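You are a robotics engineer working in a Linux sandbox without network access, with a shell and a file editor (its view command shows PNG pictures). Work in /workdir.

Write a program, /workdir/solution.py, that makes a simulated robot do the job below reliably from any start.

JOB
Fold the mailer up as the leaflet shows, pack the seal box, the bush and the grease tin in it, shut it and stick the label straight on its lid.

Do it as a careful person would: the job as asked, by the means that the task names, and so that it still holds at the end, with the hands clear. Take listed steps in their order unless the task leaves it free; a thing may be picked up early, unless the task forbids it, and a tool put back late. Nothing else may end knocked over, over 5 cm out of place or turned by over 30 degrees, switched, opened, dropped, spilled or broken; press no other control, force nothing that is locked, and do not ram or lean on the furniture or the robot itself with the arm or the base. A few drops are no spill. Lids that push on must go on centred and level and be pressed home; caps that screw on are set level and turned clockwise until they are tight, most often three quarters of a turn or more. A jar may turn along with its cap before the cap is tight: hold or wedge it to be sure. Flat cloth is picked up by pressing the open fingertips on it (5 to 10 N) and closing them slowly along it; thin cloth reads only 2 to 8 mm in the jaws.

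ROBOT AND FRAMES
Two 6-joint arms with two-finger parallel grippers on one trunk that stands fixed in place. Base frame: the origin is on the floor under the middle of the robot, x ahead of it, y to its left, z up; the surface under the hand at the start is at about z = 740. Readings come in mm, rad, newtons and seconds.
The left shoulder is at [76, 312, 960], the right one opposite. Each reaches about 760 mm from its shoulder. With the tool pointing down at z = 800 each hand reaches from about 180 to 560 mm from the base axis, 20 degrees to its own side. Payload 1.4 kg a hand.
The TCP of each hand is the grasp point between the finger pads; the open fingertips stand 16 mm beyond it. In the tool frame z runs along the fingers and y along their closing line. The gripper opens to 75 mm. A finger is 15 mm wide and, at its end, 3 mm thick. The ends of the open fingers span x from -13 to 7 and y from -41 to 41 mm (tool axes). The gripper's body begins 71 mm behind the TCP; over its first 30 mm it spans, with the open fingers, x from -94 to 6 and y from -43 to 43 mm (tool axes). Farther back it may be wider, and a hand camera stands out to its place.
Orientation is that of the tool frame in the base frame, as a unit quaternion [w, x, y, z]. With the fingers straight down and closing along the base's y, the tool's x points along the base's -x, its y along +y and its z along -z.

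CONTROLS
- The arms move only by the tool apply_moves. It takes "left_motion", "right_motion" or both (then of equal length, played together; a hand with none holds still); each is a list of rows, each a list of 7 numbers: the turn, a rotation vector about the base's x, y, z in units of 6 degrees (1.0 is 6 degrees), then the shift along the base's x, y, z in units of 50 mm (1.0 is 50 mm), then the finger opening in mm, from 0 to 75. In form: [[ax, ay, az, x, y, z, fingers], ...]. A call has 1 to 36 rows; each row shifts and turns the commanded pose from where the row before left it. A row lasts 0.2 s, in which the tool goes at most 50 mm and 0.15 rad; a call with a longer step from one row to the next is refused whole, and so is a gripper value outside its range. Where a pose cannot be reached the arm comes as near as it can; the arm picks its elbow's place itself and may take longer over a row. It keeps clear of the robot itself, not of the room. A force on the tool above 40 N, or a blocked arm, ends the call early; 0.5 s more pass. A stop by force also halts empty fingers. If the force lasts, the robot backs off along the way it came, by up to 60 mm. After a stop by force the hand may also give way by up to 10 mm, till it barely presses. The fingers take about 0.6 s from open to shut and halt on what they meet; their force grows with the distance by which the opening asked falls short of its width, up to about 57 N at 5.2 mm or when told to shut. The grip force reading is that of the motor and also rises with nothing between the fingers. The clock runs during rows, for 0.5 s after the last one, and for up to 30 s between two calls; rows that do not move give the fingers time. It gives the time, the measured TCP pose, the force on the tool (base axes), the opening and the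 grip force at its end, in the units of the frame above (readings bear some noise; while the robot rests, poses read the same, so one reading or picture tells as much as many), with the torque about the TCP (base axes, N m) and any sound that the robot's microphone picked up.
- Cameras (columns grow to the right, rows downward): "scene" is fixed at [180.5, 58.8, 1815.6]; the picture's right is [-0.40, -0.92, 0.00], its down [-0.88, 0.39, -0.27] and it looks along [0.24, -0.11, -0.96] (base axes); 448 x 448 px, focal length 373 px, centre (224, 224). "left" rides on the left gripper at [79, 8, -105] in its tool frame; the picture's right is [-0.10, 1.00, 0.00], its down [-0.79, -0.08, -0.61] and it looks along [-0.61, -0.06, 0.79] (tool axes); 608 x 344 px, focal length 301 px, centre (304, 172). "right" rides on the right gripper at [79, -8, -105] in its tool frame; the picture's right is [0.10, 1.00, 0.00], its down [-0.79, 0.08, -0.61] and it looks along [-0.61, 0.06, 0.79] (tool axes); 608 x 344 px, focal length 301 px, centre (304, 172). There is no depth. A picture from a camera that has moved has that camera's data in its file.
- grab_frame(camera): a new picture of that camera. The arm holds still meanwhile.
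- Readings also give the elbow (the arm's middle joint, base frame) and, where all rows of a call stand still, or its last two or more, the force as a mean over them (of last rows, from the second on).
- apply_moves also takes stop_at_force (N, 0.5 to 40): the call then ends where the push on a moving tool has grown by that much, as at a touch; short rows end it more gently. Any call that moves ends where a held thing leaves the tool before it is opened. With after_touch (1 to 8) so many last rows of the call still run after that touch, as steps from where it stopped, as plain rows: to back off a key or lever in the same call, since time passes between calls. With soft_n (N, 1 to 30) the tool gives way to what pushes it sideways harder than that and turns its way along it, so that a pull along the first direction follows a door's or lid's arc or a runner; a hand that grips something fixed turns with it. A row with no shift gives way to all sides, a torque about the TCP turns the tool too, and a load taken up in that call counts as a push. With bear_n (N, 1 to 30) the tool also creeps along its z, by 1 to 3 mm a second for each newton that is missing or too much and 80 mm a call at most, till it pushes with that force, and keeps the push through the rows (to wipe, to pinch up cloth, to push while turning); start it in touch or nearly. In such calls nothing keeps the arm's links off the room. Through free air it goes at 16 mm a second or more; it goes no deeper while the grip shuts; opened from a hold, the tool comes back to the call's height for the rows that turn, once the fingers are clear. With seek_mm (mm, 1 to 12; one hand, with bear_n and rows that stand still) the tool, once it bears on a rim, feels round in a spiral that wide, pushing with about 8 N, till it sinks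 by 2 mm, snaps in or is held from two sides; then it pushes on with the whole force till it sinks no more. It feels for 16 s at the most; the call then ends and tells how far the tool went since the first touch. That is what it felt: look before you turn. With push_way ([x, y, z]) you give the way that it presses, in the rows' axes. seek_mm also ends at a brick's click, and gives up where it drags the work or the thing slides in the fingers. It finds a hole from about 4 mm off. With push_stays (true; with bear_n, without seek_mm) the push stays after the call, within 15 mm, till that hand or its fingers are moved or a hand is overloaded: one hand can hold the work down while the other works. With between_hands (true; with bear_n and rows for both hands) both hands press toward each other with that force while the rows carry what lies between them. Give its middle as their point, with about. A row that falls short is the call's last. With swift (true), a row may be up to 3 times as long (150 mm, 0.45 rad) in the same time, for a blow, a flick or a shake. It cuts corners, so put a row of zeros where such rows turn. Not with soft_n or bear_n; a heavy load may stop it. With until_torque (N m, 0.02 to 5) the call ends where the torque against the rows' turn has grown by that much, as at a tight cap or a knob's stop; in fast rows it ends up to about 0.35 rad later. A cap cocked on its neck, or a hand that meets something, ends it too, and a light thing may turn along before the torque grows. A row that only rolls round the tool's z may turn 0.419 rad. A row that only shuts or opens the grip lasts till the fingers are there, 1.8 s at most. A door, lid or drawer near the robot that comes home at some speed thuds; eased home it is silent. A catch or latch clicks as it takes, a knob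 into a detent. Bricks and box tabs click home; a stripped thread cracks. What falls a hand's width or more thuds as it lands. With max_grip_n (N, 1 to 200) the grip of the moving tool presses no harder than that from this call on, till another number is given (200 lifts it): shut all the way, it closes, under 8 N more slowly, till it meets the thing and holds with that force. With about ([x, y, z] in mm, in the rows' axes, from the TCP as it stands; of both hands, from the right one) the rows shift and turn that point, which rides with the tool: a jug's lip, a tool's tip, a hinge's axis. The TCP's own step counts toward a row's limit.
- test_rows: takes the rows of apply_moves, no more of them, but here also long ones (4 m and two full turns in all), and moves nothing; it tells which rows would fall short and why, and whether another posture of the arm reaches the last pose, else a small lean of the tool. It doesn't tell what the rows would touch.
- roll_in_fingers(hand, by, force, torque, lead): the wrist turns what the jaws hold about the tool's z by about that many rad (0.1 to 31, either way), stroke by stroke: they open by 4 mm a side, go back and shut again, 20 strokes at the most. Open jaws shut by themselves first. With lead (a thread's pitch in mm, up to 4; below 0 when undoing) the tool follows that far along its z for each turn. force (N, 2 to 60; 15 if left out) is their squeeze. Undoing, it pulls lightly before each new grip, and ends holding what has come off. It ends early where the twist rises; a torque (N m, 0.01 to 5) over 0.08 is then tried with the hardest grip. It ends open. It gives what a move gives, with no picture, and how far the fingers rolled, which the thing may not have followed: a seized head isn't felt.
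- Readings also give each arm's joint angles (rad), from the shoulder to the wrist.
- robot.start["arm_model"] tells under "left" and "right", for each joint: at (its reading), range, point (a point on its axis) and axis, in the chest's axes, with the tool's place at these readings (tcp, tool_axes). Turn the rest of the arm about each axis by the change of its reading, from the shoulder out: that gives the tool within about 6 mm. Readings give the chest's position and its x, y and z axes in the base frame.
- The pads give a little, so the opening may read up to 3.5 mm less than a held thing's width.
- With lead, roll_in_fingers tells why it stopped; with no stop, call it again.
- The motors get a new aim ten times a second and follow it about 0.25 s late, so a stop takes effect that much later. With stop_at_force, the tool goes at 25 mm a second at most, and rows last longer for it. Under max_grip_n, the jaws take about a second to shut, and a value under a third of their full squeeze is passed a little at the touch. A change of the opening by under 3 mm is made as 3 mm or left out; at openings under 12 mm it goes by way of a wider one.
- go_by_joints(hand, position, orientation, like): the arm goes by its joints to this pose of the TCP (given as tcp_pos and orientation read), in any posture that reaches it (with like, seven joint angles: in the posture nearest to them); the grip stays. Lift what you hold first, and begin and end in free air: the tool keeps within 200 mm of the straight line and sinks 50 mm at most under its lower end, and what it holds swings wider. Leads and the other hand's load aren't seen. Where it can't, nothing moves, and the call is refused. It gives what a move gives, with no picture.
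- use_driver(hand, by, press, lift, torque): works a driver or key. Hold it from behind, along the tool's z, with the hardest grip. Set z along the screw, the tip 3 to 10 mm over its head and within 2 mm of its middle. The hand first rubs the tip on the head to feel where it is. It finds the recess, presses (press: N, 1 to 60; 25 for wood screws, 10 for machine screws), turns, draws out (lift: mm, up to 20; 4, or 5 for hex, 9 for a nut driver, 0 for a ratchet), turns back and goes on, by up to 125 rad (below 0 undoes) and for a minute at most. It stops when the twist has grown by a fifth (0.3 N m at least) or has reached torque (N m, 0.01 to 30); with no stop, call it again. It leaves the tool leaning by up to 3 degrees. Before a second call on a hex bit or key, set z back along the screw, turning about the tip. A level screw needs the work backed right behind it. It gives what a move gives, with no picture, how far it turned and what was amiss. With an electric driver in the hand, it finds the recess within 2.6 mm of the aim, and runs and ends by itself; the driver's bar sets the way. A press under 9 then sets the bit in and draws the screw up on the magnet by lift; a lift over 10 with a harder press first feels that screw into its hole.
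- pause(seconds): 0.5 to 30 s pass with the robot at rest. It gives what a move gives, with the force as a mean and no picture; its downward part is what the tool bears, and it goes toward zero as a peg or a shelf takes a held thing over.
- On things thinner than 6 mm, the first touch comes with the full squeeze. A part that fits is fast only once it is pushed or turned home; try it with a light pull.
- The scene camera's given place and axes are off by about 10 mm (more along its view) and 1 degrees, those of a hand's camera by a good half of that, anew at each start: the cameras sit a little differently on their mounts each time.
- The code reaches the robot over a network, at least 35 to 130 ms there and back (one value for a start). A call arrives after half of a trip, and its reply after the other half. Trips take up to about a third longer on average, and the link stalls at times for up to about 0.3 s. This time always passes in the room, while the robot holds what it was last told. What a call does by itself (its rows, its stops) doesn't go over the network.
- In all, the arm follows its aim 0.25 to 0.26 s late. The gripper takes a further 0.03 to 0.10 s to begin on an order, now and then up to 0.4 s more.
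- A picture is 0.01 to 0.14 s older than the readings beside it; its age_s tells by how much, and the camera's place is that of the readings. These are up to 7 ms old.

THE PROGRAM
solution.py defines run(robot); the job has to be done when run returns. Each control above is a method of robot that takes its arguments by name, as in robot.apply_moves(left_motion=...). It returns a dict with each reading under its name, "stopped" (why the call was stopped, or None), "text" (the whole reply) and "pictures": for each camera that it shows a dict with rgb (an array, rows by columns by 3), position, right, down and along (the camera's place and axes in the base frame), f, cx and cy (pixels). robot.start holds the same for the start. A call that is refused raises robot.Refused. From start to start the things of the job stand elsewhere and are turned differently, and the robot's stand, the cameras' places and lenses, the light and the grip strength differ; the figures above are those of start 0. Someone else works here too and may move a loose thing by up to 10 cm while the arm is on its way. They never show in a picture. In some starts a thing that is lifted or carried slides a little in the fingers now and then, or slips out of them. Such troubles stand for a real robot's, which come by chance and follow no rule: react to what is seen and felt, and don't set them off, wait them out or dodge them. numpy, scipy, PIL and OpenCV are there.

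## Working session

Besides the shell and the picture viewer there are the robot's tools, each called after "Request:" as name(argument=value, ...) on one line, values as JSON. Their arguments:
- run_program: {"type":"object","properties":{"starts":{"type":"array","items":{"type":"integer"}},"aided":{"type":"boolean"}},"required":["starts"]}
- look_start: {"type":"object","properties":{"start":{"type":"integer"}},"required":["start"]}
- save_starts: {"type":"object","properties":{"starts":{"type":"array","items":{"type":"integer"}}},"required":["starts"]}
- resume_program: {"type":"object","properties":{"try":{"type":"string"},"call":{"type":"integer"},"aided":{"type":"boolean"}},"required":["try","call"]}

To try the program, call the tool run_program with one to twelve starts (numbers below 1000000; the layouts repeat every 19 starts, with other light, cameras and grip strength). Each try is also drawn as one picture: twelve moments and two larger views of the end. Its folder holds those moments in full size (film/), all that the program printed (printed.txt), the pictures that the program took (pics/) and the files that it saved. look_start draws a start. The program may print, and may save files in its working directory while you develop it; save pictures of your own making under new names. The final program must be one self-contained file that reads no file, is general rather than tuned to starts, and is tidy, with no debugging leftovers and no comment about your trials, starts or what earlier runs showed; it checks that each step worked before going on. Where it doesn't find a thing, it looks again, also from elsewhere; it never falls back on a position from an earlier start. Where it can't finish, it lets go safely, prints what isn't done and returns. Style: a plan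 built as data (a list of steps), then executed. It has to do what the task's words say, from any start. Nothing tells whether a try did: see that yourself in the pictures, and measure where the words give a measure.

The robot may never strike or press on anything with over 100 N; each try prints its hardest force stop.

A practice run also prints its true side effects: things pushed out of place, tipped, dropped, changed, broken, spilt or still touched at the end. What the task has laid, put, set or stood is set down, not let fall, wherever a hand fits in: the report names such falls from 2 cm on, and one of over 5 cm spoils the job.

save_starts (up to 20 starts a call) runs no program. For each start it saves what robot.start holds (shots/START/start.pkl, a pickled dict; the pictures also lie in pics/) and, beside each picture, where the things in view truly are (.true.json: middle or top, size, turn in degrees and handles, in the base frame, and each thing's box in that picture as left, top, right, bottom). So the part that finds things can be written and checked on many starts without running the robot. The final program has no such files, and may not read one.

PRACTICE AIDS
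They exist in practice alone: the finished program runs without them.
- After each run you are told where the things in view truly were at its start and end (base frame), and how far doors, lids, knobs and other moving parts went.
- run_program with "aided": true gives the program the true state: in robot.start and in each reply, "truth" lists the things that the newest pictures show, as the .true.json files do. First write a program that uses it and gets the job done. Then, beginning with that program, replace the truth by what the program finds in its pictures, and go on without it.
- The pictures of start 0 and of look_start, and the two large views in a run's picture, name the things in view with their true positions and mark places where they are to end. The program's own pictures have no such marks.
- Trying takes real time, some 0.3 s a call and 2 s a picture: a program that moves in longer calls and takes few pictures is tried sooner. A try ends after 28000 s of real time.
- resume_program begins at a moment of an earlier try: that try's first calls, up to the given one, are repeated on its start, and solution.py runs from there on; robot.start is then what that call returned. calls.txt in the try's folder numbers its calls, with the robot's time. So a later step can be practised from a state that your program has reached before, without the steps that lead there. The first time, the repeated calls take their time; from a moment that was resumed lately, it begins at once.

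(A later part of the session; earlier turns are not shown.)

```bash
cd /workdir && cat dev/src/2_things.py dev/src/3_cell.py
```

```text
# ---------------------------------------------------------------- the parts, the label and the table

# A part: the test for its colour, the height and size of what has that colour, its width in the jaws,
# and its place in the mailer with the hand's lean there.
Part = namedtuple("Part", "colour height size width force place lean")
PARTS = {
    "seal box": Part(lambda warm, yellow: (warm < -0.05) & (yellow < -0.16), 17, (59, 28), 46, 8, (34, -3), 31),
    "grease tin": Part(lambda warm, yellow: (warm < -0.2) & (yellow > 0.2), 15, (48, 47), 47, 13, (-35, 16), 39),
    "bush": Part(lambda warm, yellow: (warm > 0.05) & (yellow > 0.55), 7.5, (37, 33), 26, 15, (-14, -24), 20),
}
LABEL_SIZE, FEEDER_HEIGHT = (90, 70), 75
MAP_CORNER, MAP_SIZE = vec(100, -700), (750, 1400)


def chroma(view):
    """The picture's log ratios of red to green and of green to blue."""
    logs = np.log(cv2.GaussianBlur(view.rgb.astype(np.float32), (0, 0), 0.6) + 8)
    return logs[..., 0] - logs[..., 1], logs[..., 1] - logs[..., 2]


def wood(view):
    warm, yellow = chroma(view)
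    return (warm > 0.02) & (warm < 0.3) & (yellow > 0.11) & (yellow < 0.5)


def from_above(view, image, height):
    """An image of this view laid on a level plane, at 1 px per mm with x to the right; nan where it is not seen."""
    lens = np.array([[view.focal, 0, view.centre[0]], [0, view.focal, view.centre[1]], [0, 0, 1]])
    plane = np.c_[np.eye(3)[:, :2], vec(*MAP_CORNER, TABLE + height) - view.place]
    steep = view.rays(np.indices(image.shape)[::-1].reshape(2, -1).T)[:, 2].reshape(image.shape) < -0.3
    return cv2.warpPerspective(np.where(steep & ~view.hidden, image, np.nan).astype(np.float32), lens @ view.axes.T @ plane,
                               MAP_SIZE, flags=cv2.INTER_LINEAR | cv2.WARP_INVERSE_MAP, borderValue=np.nan)


def disc(size):
    return cv2.getStructuringElement(cv2.MORPH_ELLIPSE, (size, size))


def opened(mask, size):
    return cv2.morphologyEx(mask.astype(np.uint8), cv2.MORPH_OPEN, disc(size))


def patches(plan, size):
    """The wholly seen patches of a mask from above, holes filled and spurs cut off: middle, heading and sides."""
    def outlines(mask):
        found = cv2.findContours(mask, cv2.RETR_LIST, cv2.CHAIN_APPROX_NONE)[0]
        return [outline for outline in found if 0.3 < -cv2.contourArea(outline, True) / np.prod(size) < 2]

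    mask = cv2.morphologyEx((plan > 0.5).astype(np.uint8), cv2.MORPH_CLOSE, disc(5))
    mask = cv2.drawContours(np.zeros_like(mask), outlines(mask), -1, 1, cv2.FILLED)
    mask = opened(mask, size[1] // 7 * 2 + 1)
    unseen = cv2.dilate(np.isnan(plan).astype(np.uint8), disc(5))
    for outline in outlines(mask):
        if unseen[outline[:, 0, 1], outline[:, 0, 0]].mean() < 0.05:
            _, sides, angle = cv2.minAreaRect(outline)
            moments = cv2.moments(cv2.convexHull(outline))
            yield (MAP_CORNER + vec(moments["m10"], moments["m01"]) / moments["m00"],
                   angle + 90 * (sides[1] > sides[0]), vec(max(sides), min(sides)) + 0.5)


def ring(middle, radius):
    angles = np.arange(0, 360, 10)
    return middle[:2] + radius * np.c_[cosd(angles), sind(angles)]


def spot_part(name, views):
    """Where a part lies, by the view that shows it best: x, y and the heading of its long side; None if none does."""
    part, found = PARTS[name], []
    for view in views:
        ground = from_above(view, wood(view) | (view.blueness()[1] == 1), part.height)
        for middle, heading, sides in patches(from_above(view, part.colour(*chroma(view)), part.height), part.size):
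            around = sample(ground, ring(middle, part.size[0] / 2 + 20) - MAP_CORNER, 0)
            misfit, sight = np.abs(sides / part.size - 1).max(), np.r_[middle, TABLE] - view.place
            if misfit < 0.33 and np.nansum(around) > 0.4 * np.isfinite(around).sum() + 1:
                found.append((norm(sight) ** 2 / -sight[2] * (0.15 + misfit), vec(*middle, heading)))
    return min(found, key=lambda entry: entry[0])[1] if found else None


def spot_label(views):
    """Where the views best show a white label on a dark feeder amid bare wood: x, y and turn; None if nowhere."""
    def masks(view):
        bare = wood(view)
        red, _, blue = np.median(view.rgb[bare], 0) if bare.any() else (0, 0, 255)
        return (view.rgb.min(2) > min(1.35 * blue, 240),
                (view.rgb[..., 0] < 0.7 * red) & ~bare & (view.blueness()[1] != 1), bare)

    plans = np.array([[from_above(view, mask, FEEDER_HEIGHT)[::4, ::4] for mask in masks(view)] for view in views])
    shares, found = np.nansum(plans, 0) / (np.isfinite(plans).sum(0) + 0.2), []
    for turn in range(-145, -34, 5):
        u, v = np.moveaxis((np.indices((81, 81)).T - 40) * 4 @ rz(turn)[:2, :2], 2, 0)
        label = (abs(u) < 35) & (abs(v) < 45)
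        zones = label, (abs(u) < 55) & (abs(v - 38) < 55) & ~label, abs(np.hypot(u, v - 30) - 115) < 10
        merit = np.prod([cv2.filter2D(share, -1, zone / zone.sum()) for share, zone in zip(shares, zones)], 0)
        _, best, _, spot = cv2.minMaxLoc(merit)
        found.append((best, *(MAP_CORNER + 4 * vec(*spot)), turn))
    merit, *place = max(found)
    return vec(*place) if merit > 0.1 else None


def fit_label(view, middle, axes):
    """By how much (x, y, turn) the label is seen off this pose, and the share of its outline that bears it out."""
    white = np.where(view.hidden, np.nan, cv2.morphologyEx(view.rgb.min(2), cv2.MORPH_CLOSE, disc(7)))
    half = vec(*LABEL_SIZE[::-1], 0) / 2
    normals = np.repeat([(1, 0, 0), (0, 1, 0), (-1, 0, 0), (0, -1, 0)], 16, 0)
    tangents = np.cross(UP, normals)
    rim = (normals + tangents * np.tile(np.linspace(-0.85, 0.85, 16), 4)[:, None]) * half
    paper = np.nanpercentile(np.r_[sample(white, view.project(middle + 0.6 * rim @ axes.T)), 100], 80)
    x = np.zeros(3)

    def project(points, x):
        return view.project(middle + (*x[:2], 0) + points @ (rz(x[2]) @ axes).T)

    for reach in (24, 12, 6, 3):
        pixels, across = outward(lambda points: project(points, x), rim, tangents, normals)
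        found, drop = find_edges(white, white > 0.85 * paper, pixels, across, reach)
        good = np.nan_to_num(drop) > 0.2
        x = least_squares(lambda x: np.r_[((project(rim, x) - found) * across).sum(1)[good], x * 0.05],
                          x, loss="cauchy", f_scale=reach / 4).x
    return x, good.mean()


class Table:
    """What is fixed about the work: the table's front edge, all that stands on it, and the robot's trunk."""

    GRID = 5

    def __init__(self, views, loose):
        """Maps where the views show no bare wood, but for the `loose` points, which belong to the job's things."""
        plans = np.array([from_above(view, wood(view), 0) for view in views])
        bare = opened(np.nansum(plans, 0) > 0.5, 15) > 0
        covered = np.zeros(bare.shape, np.uint8)
        for point in (loose - MAP_CORNER).astype(int).tolist():
            cv2.circle(covered, point, 22, 1, cv2.FILLED)
        lines = np.arange(250, MAP_SIZE[1] - 250)
        first = bare[lines].argmax(1)
        edge = (np.c_[first, lines] + MAP_CORNER)[bare[lines, first] & (covered[lines, first] == 0)]
        self.edge = least_squares(lambda line: np.polyval(line, edge[:, 1]) - edge[:, 0], (0, np.median(edge[:, 0])),
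                                  loss="cauchy", f_scale=5).x
        inward = self.behind_edge(np.indices(MAP_SIZE).T + MAP_CORNER)
        taken = opened(np.isfinite(plans).any(0) & ~bare & (covered == 0) & (inward > 10), 25)
        depth = cv2.distanceTransform(taken, cv2.DIST_L2, 5)[::self.GRID, ::self.GRID].T
        heights = np.arange(0, 300, self.GRID)
        solid = heights < np.maximum(1.5 * depth, (depth > 0) * (FEEDER_HEIGHT + 2))[..., None]
        self.shape = np.array(solid.shape)
        solid[tuple(slice(low, high + 1) for low, high in self.cells(TRUNK_FRONT[[0, -1]]))] = True
        self.gaps = (distance_transform_edt(~solid) * self.GRID).clip(0, 99).astype(np.uint8)

    def cells(self, points):
        cells = ((points - (*MAP_CORNER, TABLE)) / self.GRID + 0.5).clip(0, self.shape - 1).astype(int)
        return tuple(np.moveaxis(cells, -1, 0))

    def gap(self, points):
        """How far the nearest of these points stays from all that is fixed."""
        return self.gaps[self.cells(points)].min(-1).astype(float)

    def behind_edge(self, points):
        return points[..., 0] - np.polyval(self.edge, points[..., 1])


# ---------------------------------------------------------------- the robot and what it knows

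class Side:
    """Turns poses given for the mailer's right side into waypoints for its right or left side."""

    def __init__(self, mailer, sign):
        self.origin, self.sign = mailer.origin, sign
        self.turn = mailer.axes * (sign, 1, 1)
        self.folds = {name.replace(NAME[sign] + " ", ""): angle for name, angle in mailer.folds.items()}

    def spot(self, panel, u, v, folds=()):
        """Where a point of the blank is with these creases changed, and the way that its inner face looks."""
        folds = {**self.folds, **dict(folds)}
        axes, shifts = Mailer((0, 0, 0), {name: folds.get(name.replace("right ", ""), 0) for name in PANELS}).frames()
        number = list(PANELS).index(panel if panel in PANELS else "right " + panel)
        return axes[number] @ vec(u, v, 0) + shifts[number] - UP * TABLE, axes[number][:, 2]

    def way(self, point, axes, grip, finger=0, force=(0, 0, 0), pace=40):
        """Puts the end of a pad (finger +1 or -1, by the tool's y) or the middle (0) at `point`, pushing there."""
        offset = self.turn @ axes[:, 1] * finger * grip / 2
        force = self.turn @ vec(*force)
        return Way(self.origin + self.turn @ vec(*point) - offset, self.turn @ axes * (1, self.sign, 1),
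                   grip, np.r_[force, np.cross(offset / 1000, force)], pace)

    def shifted(self, way, *shift, pace=30):
        return way._replace(tip=way.tip + self.turn @ vec(*shift), load=np.zeros(6), pace=pace)


def raised(way, height, pace=40):
    return way._replace(tip=way.tip + UP * height, load=np.zeros(6), pace=pace)


def parked(side):
    return Way(vec(290, -380 * side, 930), attitude(180), 0)


class Cell:
    """The robot, its arms, and the latest knowledge of the mailer and the table."""

    def __init__(self, robot):
        self.robot = robot
        self.arms = {side: Arm(side, robot.start) for side in NAME}
        self.mailer = Mailer((340, 0, -90))
        self.table = self.label = self.held_part = self.held_label = None
        self.parts, self.needs, self.keep_clear = {}, {}, np.zeros((0, 3))
        self.heard = ""

    def side(self, sign):
        return Side(self.mailer, sign)

    def move(self, paths, by_joints=False, free=False, still=0, grip_force=None):
        """Takes the hands along their waypoints together; `free` says that they end touching nothing."""
        samples = {side: self.arms[side].sample(ways, by_joints) for side, ways in paths.items()}
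        count = max(map(len, samples.values())) + still
        for side, path in samples.items():
            if min(joint_margin(joints) for joints, _, _ in path) < 0:
                raise Trouble(f"the {NAME[side]} hand cannot reach there")
            path += path[-1:] * (count - len(path))
        options = {"max_grip_n": grip_force} if grip_force else {}
        done = 0
        while done < count:
            done += self.send({NAME[side] + "_motion": [self.arms[side].row(*row) for row in path[done:done + 36]]
                               for side, path in samples.items()}, options)
        for side, ways in paths.items():
            self.arms[side].goal = ways[-1]
            if free:
                self.arms[side].trim()

    def send(self, motions, options):
        """Plays rows and tells how many were done; card that slips from between the fingers only delays them."""
        try:
            reply = self.robot.apply_moves(**motions, **options)
            fault = reply["stopped"] or ("out of reach" in reply["text"] and "an arm fell short")
        except self.robot.Refused as refusal:
            reply, fault = self.robot.pause(seconds=0.5), str(refusal)
        self.heard += reply["text"]
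        for arm in self.arms.values():
            arm.read(reply)
            if fault and (arm.name + "_motion" in motions or arm.name in fault):
                arm.restart()
        slip = re.search(r"row (\d+).*left the tool", fault or "")
        if fault and not slip:
            raise Trouble(fault)
        return int(slip[1]) if slip else 36

    def hands(self):
        return [part @ axes.T + tip for arm in self.arms.values()
                for tip, axes in [arm.pose()] for part in hand_parts(arm.width)]

    def view(self, side):
        arm = self.arms[side]
        picture = self.robot.grab_frame(camera=arm.name)["pictures"][arm.name]
        place, axes = arm.camera(arm.joints, arm.gravity(arm.joints), arm.errors)
        view = View(picture, place, axes, [part for part in self.hands() if norm(part.mean(0) - place) > 40])
        view.side, view.joints, view.torques = side, arm.joints, arm.gravity(arm.joints)
        return view

    def scene_view(self):
        picture = self.robot.grab_frame(camera="scene")["pictures"]["scene"]
        axes = np.c_[picture["right"], picture["down"], picture["along"]]
        return View(picture, vec(*picture["position"]), axes, self.hands())

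    def home(self, *sides):
        """Takes the hands to where their cameras overlook the mailer from its front corners."""
        frame = Mailer(self.mailer.place.clip((340, -120, -105), (460, 120, -75)))
        self.move({side: [Side(frame, side).way((150, -85, 215), attitude(-35, 20), 75 * (not self.holds(side)))]
                   for side in sides or NAME}, True, True)

    def holds(self, side):
        return bool(self.held_label and side == RIGHT or self.held_part and side == self.held_part[0])

    def look(self, ranges=None, span=(12, 12, 6)):
        """Finds the mailer's place anew, and the creases named in `ranges`, each within its range."""
        self.home()
        views = [self.view(side) for side in NAME]
        self.mailer, share = track(self.mailer, views, ranges or {}, span)
        return self.mailer.folds

    def look_closely(self, side, creases=()):
        """A view from where this hand is, and the mailer as it shows there."""
        view = self.view(side)
        return view, refine(self.mailer, [view], [view.blueness()], creases, (24, 12, 6, 3))

    def aim(self, side, creases=()):
        """Looks from close by. Returns the mailer's side, shifted by what this hand is off by here."""
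        view, seen = self.look_closely(side, creases)
        tip = self.arms[side].pose()[0]
        true_tip = view.place + view.axes @ view.read[1].T @ (tip - view.read[0])
        self.mailer = Mailer(self.mailer.place, seen.folds)
        frame = Side(seen, side)
        frame.origin = frame.origin + tip - true_tip
        return frame

    def check_grip(self, side, name):
        if abs(self.arms[side].width - PARTS[name].width) > 10:
            self.held_part = None
            raise Trouble(f"the {name} is not in the fingers")

    def park(self, *sides):
        self.move({side: [parked(side)] for side in sides}, True, True)


# ---------------------------------------------------------------- calibration

def calibration_poses(arm, mailer, count):
    """Poses, as unlike each other as can be, from which the hand's camera sees the blank."""
    random, poses = np.random.default_rng(0), []
    for _ in range(4000):
        axes = attitude(random.uniform(30, 330), random.uniform(-30, 25), random.uniform(-35, 35))
        sight = axes @ vec(-0.4, 0, 0.92)
        target = mailer.origin + mailer.axes @ vec(random.uniform(-50, 50), random.uniform(0, 80), 0)
        way = Way(target - sight * random.uniform(240, 380) + axes @ (TIP - arm.camera_place), axes, 75)
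        points = hand_points(way)
        if (sight[2] < -0.75 and points[:, 2].min() > TABLE + 105 and 215 < points[:, 0].min()
                and points[:, 0].max() < 560 and joint_margin(arm.joints_for(way.tip, axes)) > 0.15):
            poses.append(way)
        if len(poses) == 120:
            break
    postures = np.array([arm.joints_for(way.tip, way.axes) for way in poses]) * (1, 1, 1, 1.5, 1.5, 0.7)
    picks = [np.argmin(norm(postures - postures.mean(0)))]
    while len(picks) < count:
        picks.append(np.argmax(norm(postures[:, None] - postures[picks]).min(1)))
    return [poses[k] for k in picks[:1] + sorted(picks[1:], key=lambda k: postures[k, 5])]


def fit_errors(cell, sights, fingers):
    """Fits both arms' errors and the blank's place to the camera poses and fingertips seen so far."""
    arms, start = list(cell.arms.values()), cell.mailer

    def misfit(x):
        mailer, parts = start.changed(x[36:]), [x[36:] / (50, 50, 20)]
        for arm, errors in zip(arms, x[:36].reshape(2, 18)):
            parts.append((errors - ERROR_MEAN) / ERROR_SPREAD)
            for view, place, axes, weight in (sight for sight in sights if sight[0].side == arm.side):
                camera = arm.camera(view.joints, view.torques, errors)
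                parts.append(weight @ np.r_[mailer.axes.T @ (camera[0] - mailer.origin) - place,
                                            turn_of(mailer.axes.T @ camera[1] @ axes.T) * 3.5])
            if arm.side in fingers:
                points, found, across = fingers[arm.side]
                parts.append(((sights[0][0].project(points, *arm.mount(errors)) - found) * across).sum(1))
        return np.concatenate(parts)

    x = least_squares(misfit, np.r_[arms[0].errors, arms[1].errors, 0, 0, 0], loss="soft_l1", f_scale=2,
                      x_scale=np.r_[ERROR_SPREAD, ERROR_SPREAD, 3, 3, 1], max_nfev=8).x
    cell.mailer = start.changed(x[36:])
    for arm, errors in zip(arms, x[:36].reshape(2, 18)):
        arm.errors = errors
        arm.goal = Way(*arm.pose(arm.aim), arm.goal.grip)
    return np.sqrt(np.mean(misfit(x) ** 2))


def calibrate(cell):
    """Learns each arm's errors from pictures of the flat blank and of the fingertips. Returns the pictures."""
    cell.park(RIGHT, LEFT)
    views = [cell.scene_view()] + survey(cell)
    cell.mailer = search_place(Mailer((340, 0, -90)), views, [view.blueness() for view in views], (180, 260, 54))
    sights, fingers = [], {}
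    for side, arm in cell.arms.items():
        own = []
        for way in calibration_poses(arm, cell.mailer, 8):
            cell.move({side: [way]}, True, True, still=1)
            view = cell.view(side)
            own.append(view)
            weight = locate_camera(cell.mailer, view)
            if weight is not None:
                back = cell.mailer.axes.T
                sights.append((view, back @ (view.place - cell.mailer.origin), back @ view.axes,
                               weight @ np.kron(np.eye(2), back.T)))
                fit_errors(cell, sights, fingers)
        if sum(view.side == side for view, *_ in sights) < 5:
            raise Trouble(f"the {arm.name} camera does not see the blank's outline")
        fingers[side] = locate_fingers(arm, own)
        misfit = fit_errors(cell, sights, fingers)
        cell.park(side)
        views += own
    if misfit > 2.5:
        raise Trouble("the pictures of the blank do not agree")
    for view in views[1:]:
        arm = cell.arms[view.side]
        view.place, view.axes = arm.camera(view.joints, view.torques, arm.errors)
    return views[1:]


def lookouts(side):
    return [Way(vec(x, -y * side, z), attitude(180, lean), 0)
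            for x, y, z, lean in ((250, 480, 920, -12), (250, 300, 900, -18), (330, 150, 930, 0), (400, 380, 940, 0))]


def survey(cell):
    """Pictures of the table to either side, near and far."""
    views = []
    for right, left in zip(lookouts(RIGHT), lookouts(LEFT)):
        cell.move({RIGHT: [right], LEFT: [left]}, True, True, still=1)
        views += [cell.view(side) for side in NAME]
    cell.park(RIGHT, LEFT)
    return views
```

```bash
cd /workdir && cat dev/src/4_fold.py dev/src/5_lid.py
```

```text
# ---------------------------------------------------------------- moves on the card

def landing(way, height=45):
    """Waypoints that come down on `way` from above and then exert its force."""
    return [raised(way, height), raised(way, 10), raised(way, 0, 6), way._replace(pace=6)]


def hold(cell, side, u, v, head=0, lean=30, grip=60, force=15):
    """Holds the card down on the table with two fingertips."""
    point = (u, v, CARD + 7 * abs(sind(lean)))
    cell.move({side: landing(cell.side(side).way(point, attitude(head, lean), grip, force=-UP * force), 60)})


def let_go(cell, *sides, height=60):
    cell.move({side: [raised(cell.arms[side].goal, 0), raised(cell.arms[side].goal, height)] for side in sides})


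def pinch_up(cell, side, edge, head, lean, finger, tilt=35):
    """Bends up an edge that lies flat: one finger pins the card behind the crease, the other lifts the edge."""
    arm, frame, axes = cell.arms[side], cell.side(side), attitude(head, lean, 2.5 * finger)
    out = axes[:, 1] * finger
    middle = vec(*edge, 2 + 7 * abs(sind(lean))) + out * (3.5 - 37.5)
    cell.move({side: [raised(frame.way(middle, axes, 75), 60), raised(frame.way(middle, axes, 75), 14, 20)]}, still=1)
    frame = cell.aim(side)
    press = frame.way(middle, axes, 75, force=-25 * UP)
    press = press._replace(load=np.r_[press.load[:3], np.cross(frame.turn @ -out * 0.018, press.load[:3])])
    cell.move({side: landing(press)[1:]}, still=1, grip_force=10)
    cell.move({side: [press._replace(grip=0)]})
    pin = middle + UP - out * 35
    for angle in np.linspace(0, tilt, 5):
        way = frame.way(pin, attitude(head, lean, -angle * finger), arm.width, -finger, -25 * UP, 15 if angle else 0.8)
        cell.move({side: [way._replace(grip=0)]})
        if arm.width < 64 - angle / 4:
            break
    clear = frame.way(pin + 14 * UP, attitude(head, lean, -0.8 * angle * finger), 75, -finger, pace=15)
    cell.move({side: [way._replace(grip=75)] * 3 + [way._replace(grip=75, load=np.zeros(6)), clear, raised(clear, 60)]},
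              grip_force=200)
    return angle == tilt


def radial(angle):
    """The way out along the back wall at this angle, and the way in which it folds further."""
    return vec(0, cosd(angle), sind(angle)), vec(0, -sind(angle), cosd(angle))


def lift_back_wall(cell, side, peak=108):
    """Raises the back wall and lid by a finger's pad, slid under a wing like a spatula."""
    frame, start = cell.side(side), cell.mailer.folds["back wall"]

    def spatula(angle, depth=28, drop=0, push=0):
        axes = rx(np.interp(angle, (45, 108), (0, 45))) @ attitude(-90, 12, -58)
        out, on = radial(angle)
        point = vec(129, 54, 1.5) + 112 * out - drop * on + depth * axes[:, 2]
        return frame.way(point, axes, 75, -1, on * push, 12)

    hold(cell, -side, 64, -24, lean=35, grip=50, force=18)
    entry = spatula(start, -25, 12)
    cell.move({side: [raised(entry, 50), entry, spatula(start, 25, 8)]})
    cell.move({side: [spatula(angle, min(56, 28 + 1.5 * (angle - start)), push=min(1.5, (angle - start) / 15))
                      for angle in np.linspace(start, peak, 12)]})
    cell.move({side: [spatula(angle, 56) for angle in np.linspace(peak, 45, 8)] + [spatula(45, -30, 12)]})
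    cell.move({side: [frame.shifted(cell.arms[side].goal, 30, -60, 30)]})
    let_go(cell, -side)


def blend(angle, table):
    """The tool's attitude at this angle, from rows of angle, head, lean and tilt."""
    angles, *columns = zip(*table)
    return attitude(*(np.interp(angle, angles, column) for column in columns))


def behind(point, inward, axes, gap=0):
    """Where the shut fingers' end is when it stands `gap` off the card's outer face at `point`."""
    return point - inward * (gap + CARD / 2 + np.abs(inward @ axes[:, :2]) @ (7, 3))


def sweep(cell, side, pusher, start, end, push, most, step=14):
    """Pushes a flap round, raising or easing the push by what the soft arm is behind or ahead."""
    angle, last, stalls = start, start, 0
    while stalls < 3:
        goal = min(end, max(last, angle + step))
        cell.move({side: [pusher(a, push=push) for a in np.linspace(last, goal, 3)[1:]]})
        way = pusher(goal, push=1)
        lag = (way.tip - cell.arms[side].pose()[0]) @ unit(way.load[:3]) + 0.4 * push
        angle = goal - lag / ((way.tip - pusher(goal - 1).tip) @ unit(way.load[:3]))
        if goal == end and lag < 2:
            break
        stalls += (goal < last + 2) * (1.5 if push == most else 0.5)
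        last, push = goal, np.clip(push + 0.17 * lag, 0.3, most)
    return angle


def dwell(cell, side, seconds):
    cell.move({side: [cell.arms[side].goal]}, still=int(5 * seconds))


def ease_back(pusher, reached, rest, gap):
    """Waypoints that follow a flap back to where it rests, and leave it."""
    return [pusher(angle) for angle in np.linspace(reached - 6, min(rest, reached - 6), 6)] + [pusher(min(rest, reached - 6), gap)]


def crease_back_wall(cell, side, peak=142):
    """Pushes the leaning back wall and lid over forward, so that they stand upright when let go."""
    frame, start = cell.side(side), cell.mailer.folds["back wall"]

    def pusher(angle, gap=0, push=0):
        axes = attitude(-90, np.interp(angle, (45, 85), (14, 0)), -50)
        out, on = radial(angle)
        if angle < 90:
            point = vec(129, 61 + 17 * cosd(angle), 1.5) + 135 * out + 84 * axes[:, 2]
        else:
            point = vec(65, 61, 1.5) + 81 * out - 2 * on
        return frame.way(point - gap * on, axes, 0, force=on * push, pace=14)

    hold(cell, -side, 178, 0, grip=75)
    entry = pusher(start, 14)
    outside = frame.shifted(entry, 95, -10, 10)
    cell.move({side: [frame.shifted(outside, 25, -110, 80), raised(outside, 20), outside, entry]})
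    cell.move({side: [pusher(angle, push=(angle - 40) / 40) for angle in np.linspace(start, 110, 9)]})
    reached = sweep(cell, side, pusher, 110, peak, 2.5, 5)
    dwell(cell, side, 14)
    ways = ease_back(pusher, reached, 70, 14)
    cell.move({side: ways + [frame.shifted(ways[-1], 110, 0, 30)]})
    let_go(cell, -side)


def crease_front_wall(cell, side, peak=128, tilt=27):
    """Scoops up the front wall's raised edge with a pad and pushes the wall over, so that it stands when let go."""
    frame, start = cell.side(side), cell.mailer.folds["front wall"]
    bite = np.clip((58.5 * sind(start) - 4) / cosd(tilt), 3, 10)

    def pusher(angle, gap=0, push=0):
        axes = attitude(0, np.interp(angle, (40, 110), (26, 40)), tilt)
        edge, inward = frame.spot("front wall", 40, -112.5, {"front wall": angle})
        edge, out = edge - inward * CARD / 2, vec(0, -cosd(angle), sind(angle))
        slant, depth = max(0, 90 - tilt - angle), np.interp(angle, (15, 35, 63, 100), (bite, bite - 2, bite + 2, 14))
        point = edge + depth * rx(tilt) @ -UP + gap * axes[:, 1] if slant else edge - depth * out - gap * inward
        return frame.way(point * (1, 1, 0) + UP * max(point[2], 4), axes, 30, 1,
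                         push * (inward - out * 0.6 * np.tan(np.radians(slant))), 12)

    hold(cell, -side, 28, 25, -8, 40, 36, 22)
    entry = pusher(start, 10)
    cell.move({side: [raised(entry, 70), raised(entry, 15), entry, pusher(start), pusher(start, push=3)]})
    reached = sweep(cell, side, pusher, start, peak, 3.5, 7)
    dwell(cell, side, 14)
    ways = ease_back(pusher, reached, 72, 10)
    cell.move({side: ways + [raised(ways[-1], 60)]})
    let_go(cell, -side)


EAR_SWEEPS = {"back": (1, [(0, -78, 5, -50), (50, -105, 12, -50), (100, -118, 28, -50), (125, -120, 30, -40), (170, -108, 30, -22)]),
              "front": (-1, [(50, 30, 40, 30), (85, 15, 46, 8), (170, 15, 46, 0)])}


def crease_ear(cell, side, end, peak=170):
    """Pushes an ear round until it nearly lies against its wall, so that it stays square when let go."""
    frame, (sign, attitudes) = cell.side(side), EAR_SWEEPS[end]
    ear, wall = end + " ear", end + " wall"
    start = frame.folds[ear]

    def pusher(angle, gap=0, push=0):
        axes = blend(angle, attitudes)
        standing = np.interp(angle, (start, start + 25, 100, 170), (frame.folds[wall], 83, 83, 62))
        point, inward = frame.spot(ear, 123, 77 * sign, {ear: angle, wall: standing})
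        return frame.way(behind(point, inward, axes, gap), axes, 0, force=inward * push, pace=14)

    hold(cell, -side, 30, 0, 0, 38, 44, 20)
    entry = pusher(start, 12)
    outside = frame.shifted(entry, 32, 0, 5)
    cell.move({side: [frame.shifted(outside, 25, -15 - 15 * sign, 70), outside, entry]})
    reached = sweep(cell, side, pusher, start, peak, 1.2, 4, 22)
    dwell(cell, side, 3)
    ways = ease_back(pusher, reached, 90, 10)
    cell.move({side: ways + [frame.shifted(ways[-1], 25, -10 - 10 * sign, 60)]})
    let_go(cell, -side)


def wall_grasp(frame, wall, grip=0, tilt=0, back=0, push=0):
    """The pose that holds the front wall at this angle, with the mailer tipped back by `tilt`."""
    hinge, axes = vec(0, 54, 0), rx(90 - wall - tilt) @ attitude(0, 33)
    point = hinge + rx(-tilt) @ (frame.spot("front wall", 40, -88, {"front wall": wall})[0] - hinge)
    return frame.way(point - back * axes[:, 2], axes, grip, force=-UP * push, pace=40 if back else 12)


def take_front_wall(cell, side):
    frame = cell.side(side)
    wall = frame.folds["front wall"]
    cell.move({side: [wall_grasp(frame, wall, 46, back=60), wall_grasp(frame, wall, 46)]})
    cell.move({side: [wall_grasp(frame, wall)]}, still=5, grip_force=15)


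def hold_front_wall(cell, side):
    take_front_wall(cell, side)
    cell.move({side: [wall_grasp(cell.side(side), 87, push=14)]})


def free_front_wall(cell, side):
    frame = cell.side(side)
    cell.move({side: [wall_grasp(frame, 87, 46)] * 4 + [wall_grasp(frame, 87, 46, back=70)]}, grip_force=200)


def press_ears(cell, side, force=9):
    """Stands the front and back walls upright: the fingers' sloping edges press on two ears and draw them in."""
    frame, axes = cell.side(side), attitude(180, -46)

    def presser(share, push=0):
        tops = [frame.spot(f"{end} ear", 126, 100.8 * sign, {f"{end} wall": 91 * share + frame.folds[f"{end} wall"] * (1 - share)})[0]
                for end, sign in (("front", -1), ("back", 1))]
        return np.mean(tops, 0) + vec(-13, 0, 5), tops[1][1] - tops[0][1] - 4, -UP * push

    def way(share, push=0):
        point, grip, force = presser(share, push)
        return frame.way(point, axes, np.clip(grip - max(0, presser(0)[1] - 75), 13, 75), force=force, pace=6)

    cell.move({side: [raised(way(0), 70), raised(way(0), 25, 20)]}, True, True, still=1)
    frame = cell.aim(side)
    cell.move({side: [raised(way(0), 12, 10), way(0), way(0, force)] + [way(share, force) for share in np.linspace(0, 1, 9)]})


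ROLL_ATTITUDES = [(20, -90, 10, -55), (90, -90, 20, -42), (135, -90, 28, -25), (180, -90, 28, -8), (240, -90, 28, 0)]


def side_pusher(frame):
    """The angle of a side wall's far end, and the poses in which a finger leads it up and over the ears."""
    outer = frame.folds["outer wall"]
    start = outer + frame.folds["wall top"] + frame.folds["inner wall"]

    def pusher(angle, gap=0, push=0):
        axes = blend(angle, ROLL_ATTITUDES)
        up = np.interp(angle, (start, max(start + 93 - outer, 125)), (outer, 92))
        folds = {"outer wall": up, "wall top": (angle - up) / 2, "inner wall": (angle - up) / 2}
        point, inward = frame.spot("inner wall", np.interp(angle, (50, 100), (212.4, 195)), -6, folds)
        point = (point - inward * (CARD / 2 + gap) + axes[:, 2] * np.interp(angle, (45, 100), (14, 0))
                 - axes[:, 1] * np.interp(angle, (45, 135, 200), (5, 3, 0)))
        point[2] = max(point[2] + np.interp(angle, (135, 180), (0, 3)), 3)
        return frame.way(point, axes, np.interp(angle, (110, 175, 200, 235, 270), (0, 70, 70, 33, 10)), 1, inward * push, 14)

    return max(start, 8), pusher


def clear_wing(cell, side):
    """Pushes a lid wing back, out of the way of the side wall."""
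    frame = cell.side(side)
    edge = frame.spot("lid wing", 129, 178, {"back wall": 90})[0]
    near, far = (frame.way((118, v, 116), attitude(-90, 25, -50), 0, pace=15) for v in (edge[1] - 32, 72))
    cell.move({side: [frame.shifted(near, 30, -10, 25, pace=40), near, far, far, frame.shifted(near, 60, 0, 15)]})


def raise_side(cell, side, peak=125):
    """Half raises a side wall: one hand tips the mailer back so that a finger of the other gets under it."""
    frame, holder = cell.side(side), cell.side(-side)
    start, pusher = side_pusher(frame)
    entry, skim, wall = pusher(start), np.r_[-1.5 * UP, 0, 0, 0], frame.folds["front wall"]
    outside = frame.shifted(entry, 32, 0, 0, pace=8)
    take_front_wall(cell, -side)
    if holder.folds["outer wall"] > 80:
        cell.move({-side: [wall_grasp(holder, wall, push=8)]})
        clear_wing(cell, side)
    cell.move({side: [raised(outside, 70), raised(outside, 15)]})
    cell.move({-side: [wall_grasp(holder, wall, tilt=tilt) for tilt in (8, 16)]})
    cell.move({side: [outside._replace(load=skim), entry._replace(load=skim, pace=7)]})
    cell.move({-side: [wall_grasp(holder, wall, tilt=8), raised(wall_grasp(holder, wall), -5, 8), wall_grasp(holder, 87, push=14)]})
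    reached = sweep(cell, side, pusher, start, peak, 1, 4, 20)
    dwell(cell, side, 3)
    ways = ease_back(pusher, reached, 55, 15)
    cell.move({side: ways + [raised(ways[-1], 50)]})
    free_front_wall(cell, -side)


def roll_side(cell, side):
    """Rolls a half-raised side wall over the ears, and latches it."""
    frame, first = cell.side(side), cell.side(-side).folds["outer wall"] < 80
    start, pusher = side_pusher(frame)
    (press_ears if first else hold_front_wall)(cell, -side)
    if first:
        clear_wing(cell, side)
    cell.move({side: [raised(pusher(start, 14), 40), pusher(start, 14)]})
    sweep(cell, side, pusher, start, 215, 1, 4, 20)
    cell.move({side: [pusher(225, push=2), pusher(238, push=1.5)]})
    latched = latch_side(cell, side, frame)
    let_go(cell, side, height=70)
    (let_go if first else free_front_wall)(cell, -side)
    return latched


def latch_side(cell, side, frame):
    """Squeezes the inner wall's tabs across the floor, then draws them down into their slots with a light grip."""
    axes, clicks = attitude(-90, 28), cell.heard.count("click")

    def astride(height, grip, push=0, pace=8):
        return frame.way((87 - max(0, grip / 2 - 5), -6, height), axes, grip, force=-UP * push, pace=pace)

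    for height, force in ((10, 28), (30, 9), (18, 45), (30, 11), (18, 57), (30, 13)):
        cell.move({side: [astride(height, 28, 5 * (height < 20)), astride(height, 28)]}, grip_force=200)
        cell.move({side: [astride(height, 0)]}, still=5, grip_force=force)
        if height > 10:
            low = astride(max(10, height - 10), 0, 1.8 * min(force, 9), 3)
            cell.move({side: [astride(height, 0)] * 2 + [low]}, still=1, grip_force=min(force, 10))
        cell.move({side: [cell.arms[side].goal._replace(grip=22, load=np.zeros(6))]}, still=1, grip_force=200)
        if cell.heard.count("click") > clicks:
            return True
    return False


# ---------------------------------------------------------------- the lid

def follow(cell, side, ways, most, grip_force=None):
    """Takes a hand through these poses against the card's spring, adding up to `most` of what force it lacks."""
    extra = np.zeros(3)
    for way in ways:
        cell.move({side: [way._replace(load=way.load + np.r_[extra, 0, 0, 0])]}, grip_force=grip_force)
        extra = extra + 0.8 * cell.arms[side].lacking_force()
        extra *= min(1, most / (norm(extra) + 1e-9))


def withdrawn(way, distance, grip=None):
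    return Way(way.tip - distance * way.axes[:, 2], way.axes, way.grip if grip is None else grip, pace=30)


def anchor_grasp(frame):
    return frame.way((87, -16, 44), attitude(-90, 50), 38, pace=15)


def anchor(cell, side, force=16):
    """Grips a side wall and presses it on the table. Returns the waypoints that leave it."""
    frame = cell.side(side)
    grasp = anchor_grasp(frame)
    above = frame.shifted(grasp, 0, -20, 55)
    cell.move({side: [above]}, True, True)
    cell.move({side: [grasp]})
    cell.move({side: [grasp._replace(grip=0)]}, still=5, grip_force=25)
    cell.move({side: [grasp._replace(grip=0, load=np.r_[-force * UP, 0, 0, 0])]})
    return [grasp._replace(grip=0)] + [grasp] * 3 + [above]


def turn_over(cell, side, grasp, start, peak):
    """Grips a flap and turns it about its crease; `grasp` gives the hand's pose for an angle. Returns its rest."""
    rest = 0.5 * peak + 9
    cell.move({side: [withdrawn(grasp(start), 60, 50)]}, True, True)
    cell.move({side: [grasp(start)._replace(grip=50)]})
    cell.move({side: [grasp(start)]}, still=5, grip_force=30)
    follow(cell, side, [grasp(angle) for angle in np.linspace(start, peak, 6)[[1, 2, 3, 4, 5, 5]]], 3)
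    dwell(cell, side, 5)
    cell.move({side: [grasp(angle) for angle in np.linspace(peak - 10, rest, 3)]})
    cell.move({side: [grasp(rest)._replace(grip=40)] * 3 + [withdrawn(grasp(rest), 65, 40)]}, grip_force=200)
    return rest


def pincher(frame, flap, u, v, axes, angle, lid=None, gap=0, push=0, slack=0):
    """The pose in which one fingertip holds a flap of the lid at this angle while the other finger backs the lid."""
    folds, across = {flap: angle, "lid": frame.folds["lid"] if lid is None else lid}, -axes[:, 1]
    point, inward = frame.spot(flap, u, v, folds)
    point = point - inward * (gap + CARD / 2 + 7 * abs(inward @ axes[:, 0]) + 3 * max(0, -inward @ across))
    corner, lid_inward = frame.spot("lid", min(u, 80), min(v, 218.3), folds)
    grip = max((corner - point) @ across,
               ((corner - point) @ lid_inward - 7 * abs(lid_inward @ axes[:, 0])) / (across @ lid_inward))
    grip += CARD / 2 + gap / 2 + slack
    return frame.way(point, axes, np.clip(grip, 14, 75), 1, push * (inward - (inward @ across) * across), 10)


def crease_wing(cell, side, peak=156):
    frame = cell.side(side)
    start = frame.folds["lid wing"]

    def grasp(angle):
        point = frame.spot("lid wing", 106, 180, {"lid wing": angle})[0]
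        return frame.way(point, rx(frame.folds["back wall"] + frame.folds["lid"] - 90) @ rz(-angle) @ attitude(0, 48), 0, pace=18)

    def way(angle, **options):
        return pincher(frame, "lid wing", 115, 176, attitude(0, 58), angle,
                       slack=np.interp(angle, (85, 115), (10, 0)), **options)

    leave = anchor(cell, -side)
    if start < 55:
        start = turn_over(cell, side, grasp, start, 112)
    entry, clear = way(start, gap=14), way(85, gap=10)
    cell.move({side: [withdrawn(entry, 30)]}, True, True)
    cell.move({side: [entry]})
    follow(cell, side, [way(angle, push=1.2) for angle in np.linspace(start + 10, peak, 6)], 5, 16)
    dwell(cell, side, 5)
    cell.move({side: [way(angle) for angle in np.linspace(peak - 8, 85, 5)] + [clear, withdrawn(clear, 40)]},
              grip_force=200)
    cell.move({-side: leave}, grip_force=200)


def crease_tuck(cell, side, peak=120):
    """Bends the tuck flap forward as far as the wrist goes, leaning the lid back to add to it."""
    frame = cell.side(side)
    start, upright = frame.folds["tuck flap"], 90 - frame.folds["back wall"]

    def grasp(angle):
        lid = np.interp(angle, (start, 60, peak), (frame.folds["lid"], upright - 5, upright - 47))
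        point = frame.spot("tuck flap", 30, 244, {"tuck flap": angle, "lid": lid})[0]
        return frame.way(point, rx(angle + lid - upright) @ attitude(0, 44), 0, pace=18)

    leave = anchor(cell, -side)
    turn_over(cell, side, grasp, start, peak)
    cell.move({-side: leave}, grip_force=200)


def shut_lid(cell, side, bend=128):
    """Pinches the tuck flap against the lid, leads it in behind the front wall, and presses the lid home."""
    frame = cell.side(side)
    start, upright = frame.folds["tuck flap"], 90 - frame.folds["back wall"]

    def axes(roll):
        return rx(roll) @ attitude(0, 53)

    def way(lid, tuck, **options):
        roll = max(lid - upright - 31, np.interp(tuck, (70, 115), (-4, -23)))
        return pincher(frame, "tuck flap", 33, 255, axes(roll), tuck, lid,
                       slack=np.interp(tuck, (103, 123), (22, 0)), **options)

    def presser(lid, grip, push, roll=6):
        point, inward = frame.spot("lid", 33, 180, {"lid": lid})
        return frame.way(point - 5.5 * inward, axes(roll), grip, -1, push * inward, 6)

    leave = anchor(cell, -side)
    cell.move({side: [withdrawn(way(frame.folds["lid"], start, gap=18), 45)]}, True, True, still=1)
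    frame = cell.aim(side, ["lid", "tuck flap"])
    lid, start = frame.folds["lid"], frame.folds["tuck flap"]
    cell.move({side: [way(lid, start, gap=12)]})
    follow(cell, side, [way(np.interp(tuck, (start, 100, bend), (lid, lid + 12, upright + 5)), tuck,
                            push=1 + 0.06 * (min(tuck, 110) - start)) for tuck in np.linspace(start + 8, bend, 7)], 3, 25)
    cell.move({side: [way(upright + 5, bend)]})
    cell.move({-side: leave}, grip_force=200)
    follow(cell, side, [way(lid, bend) for lid in (18, 30, 42, 52, 60, 65, 68, 68)], 3, 25)
    cell.move({side: [presser(69, 44, 2.5, 22), presser(72, 62, 3)]}, grip_force=200)
    cell.move({side: [presser(80, 62, 4), presser(91, 62, 6), presser(92, 62, 12)]}, still=15)
    let_go(cell, side)
```

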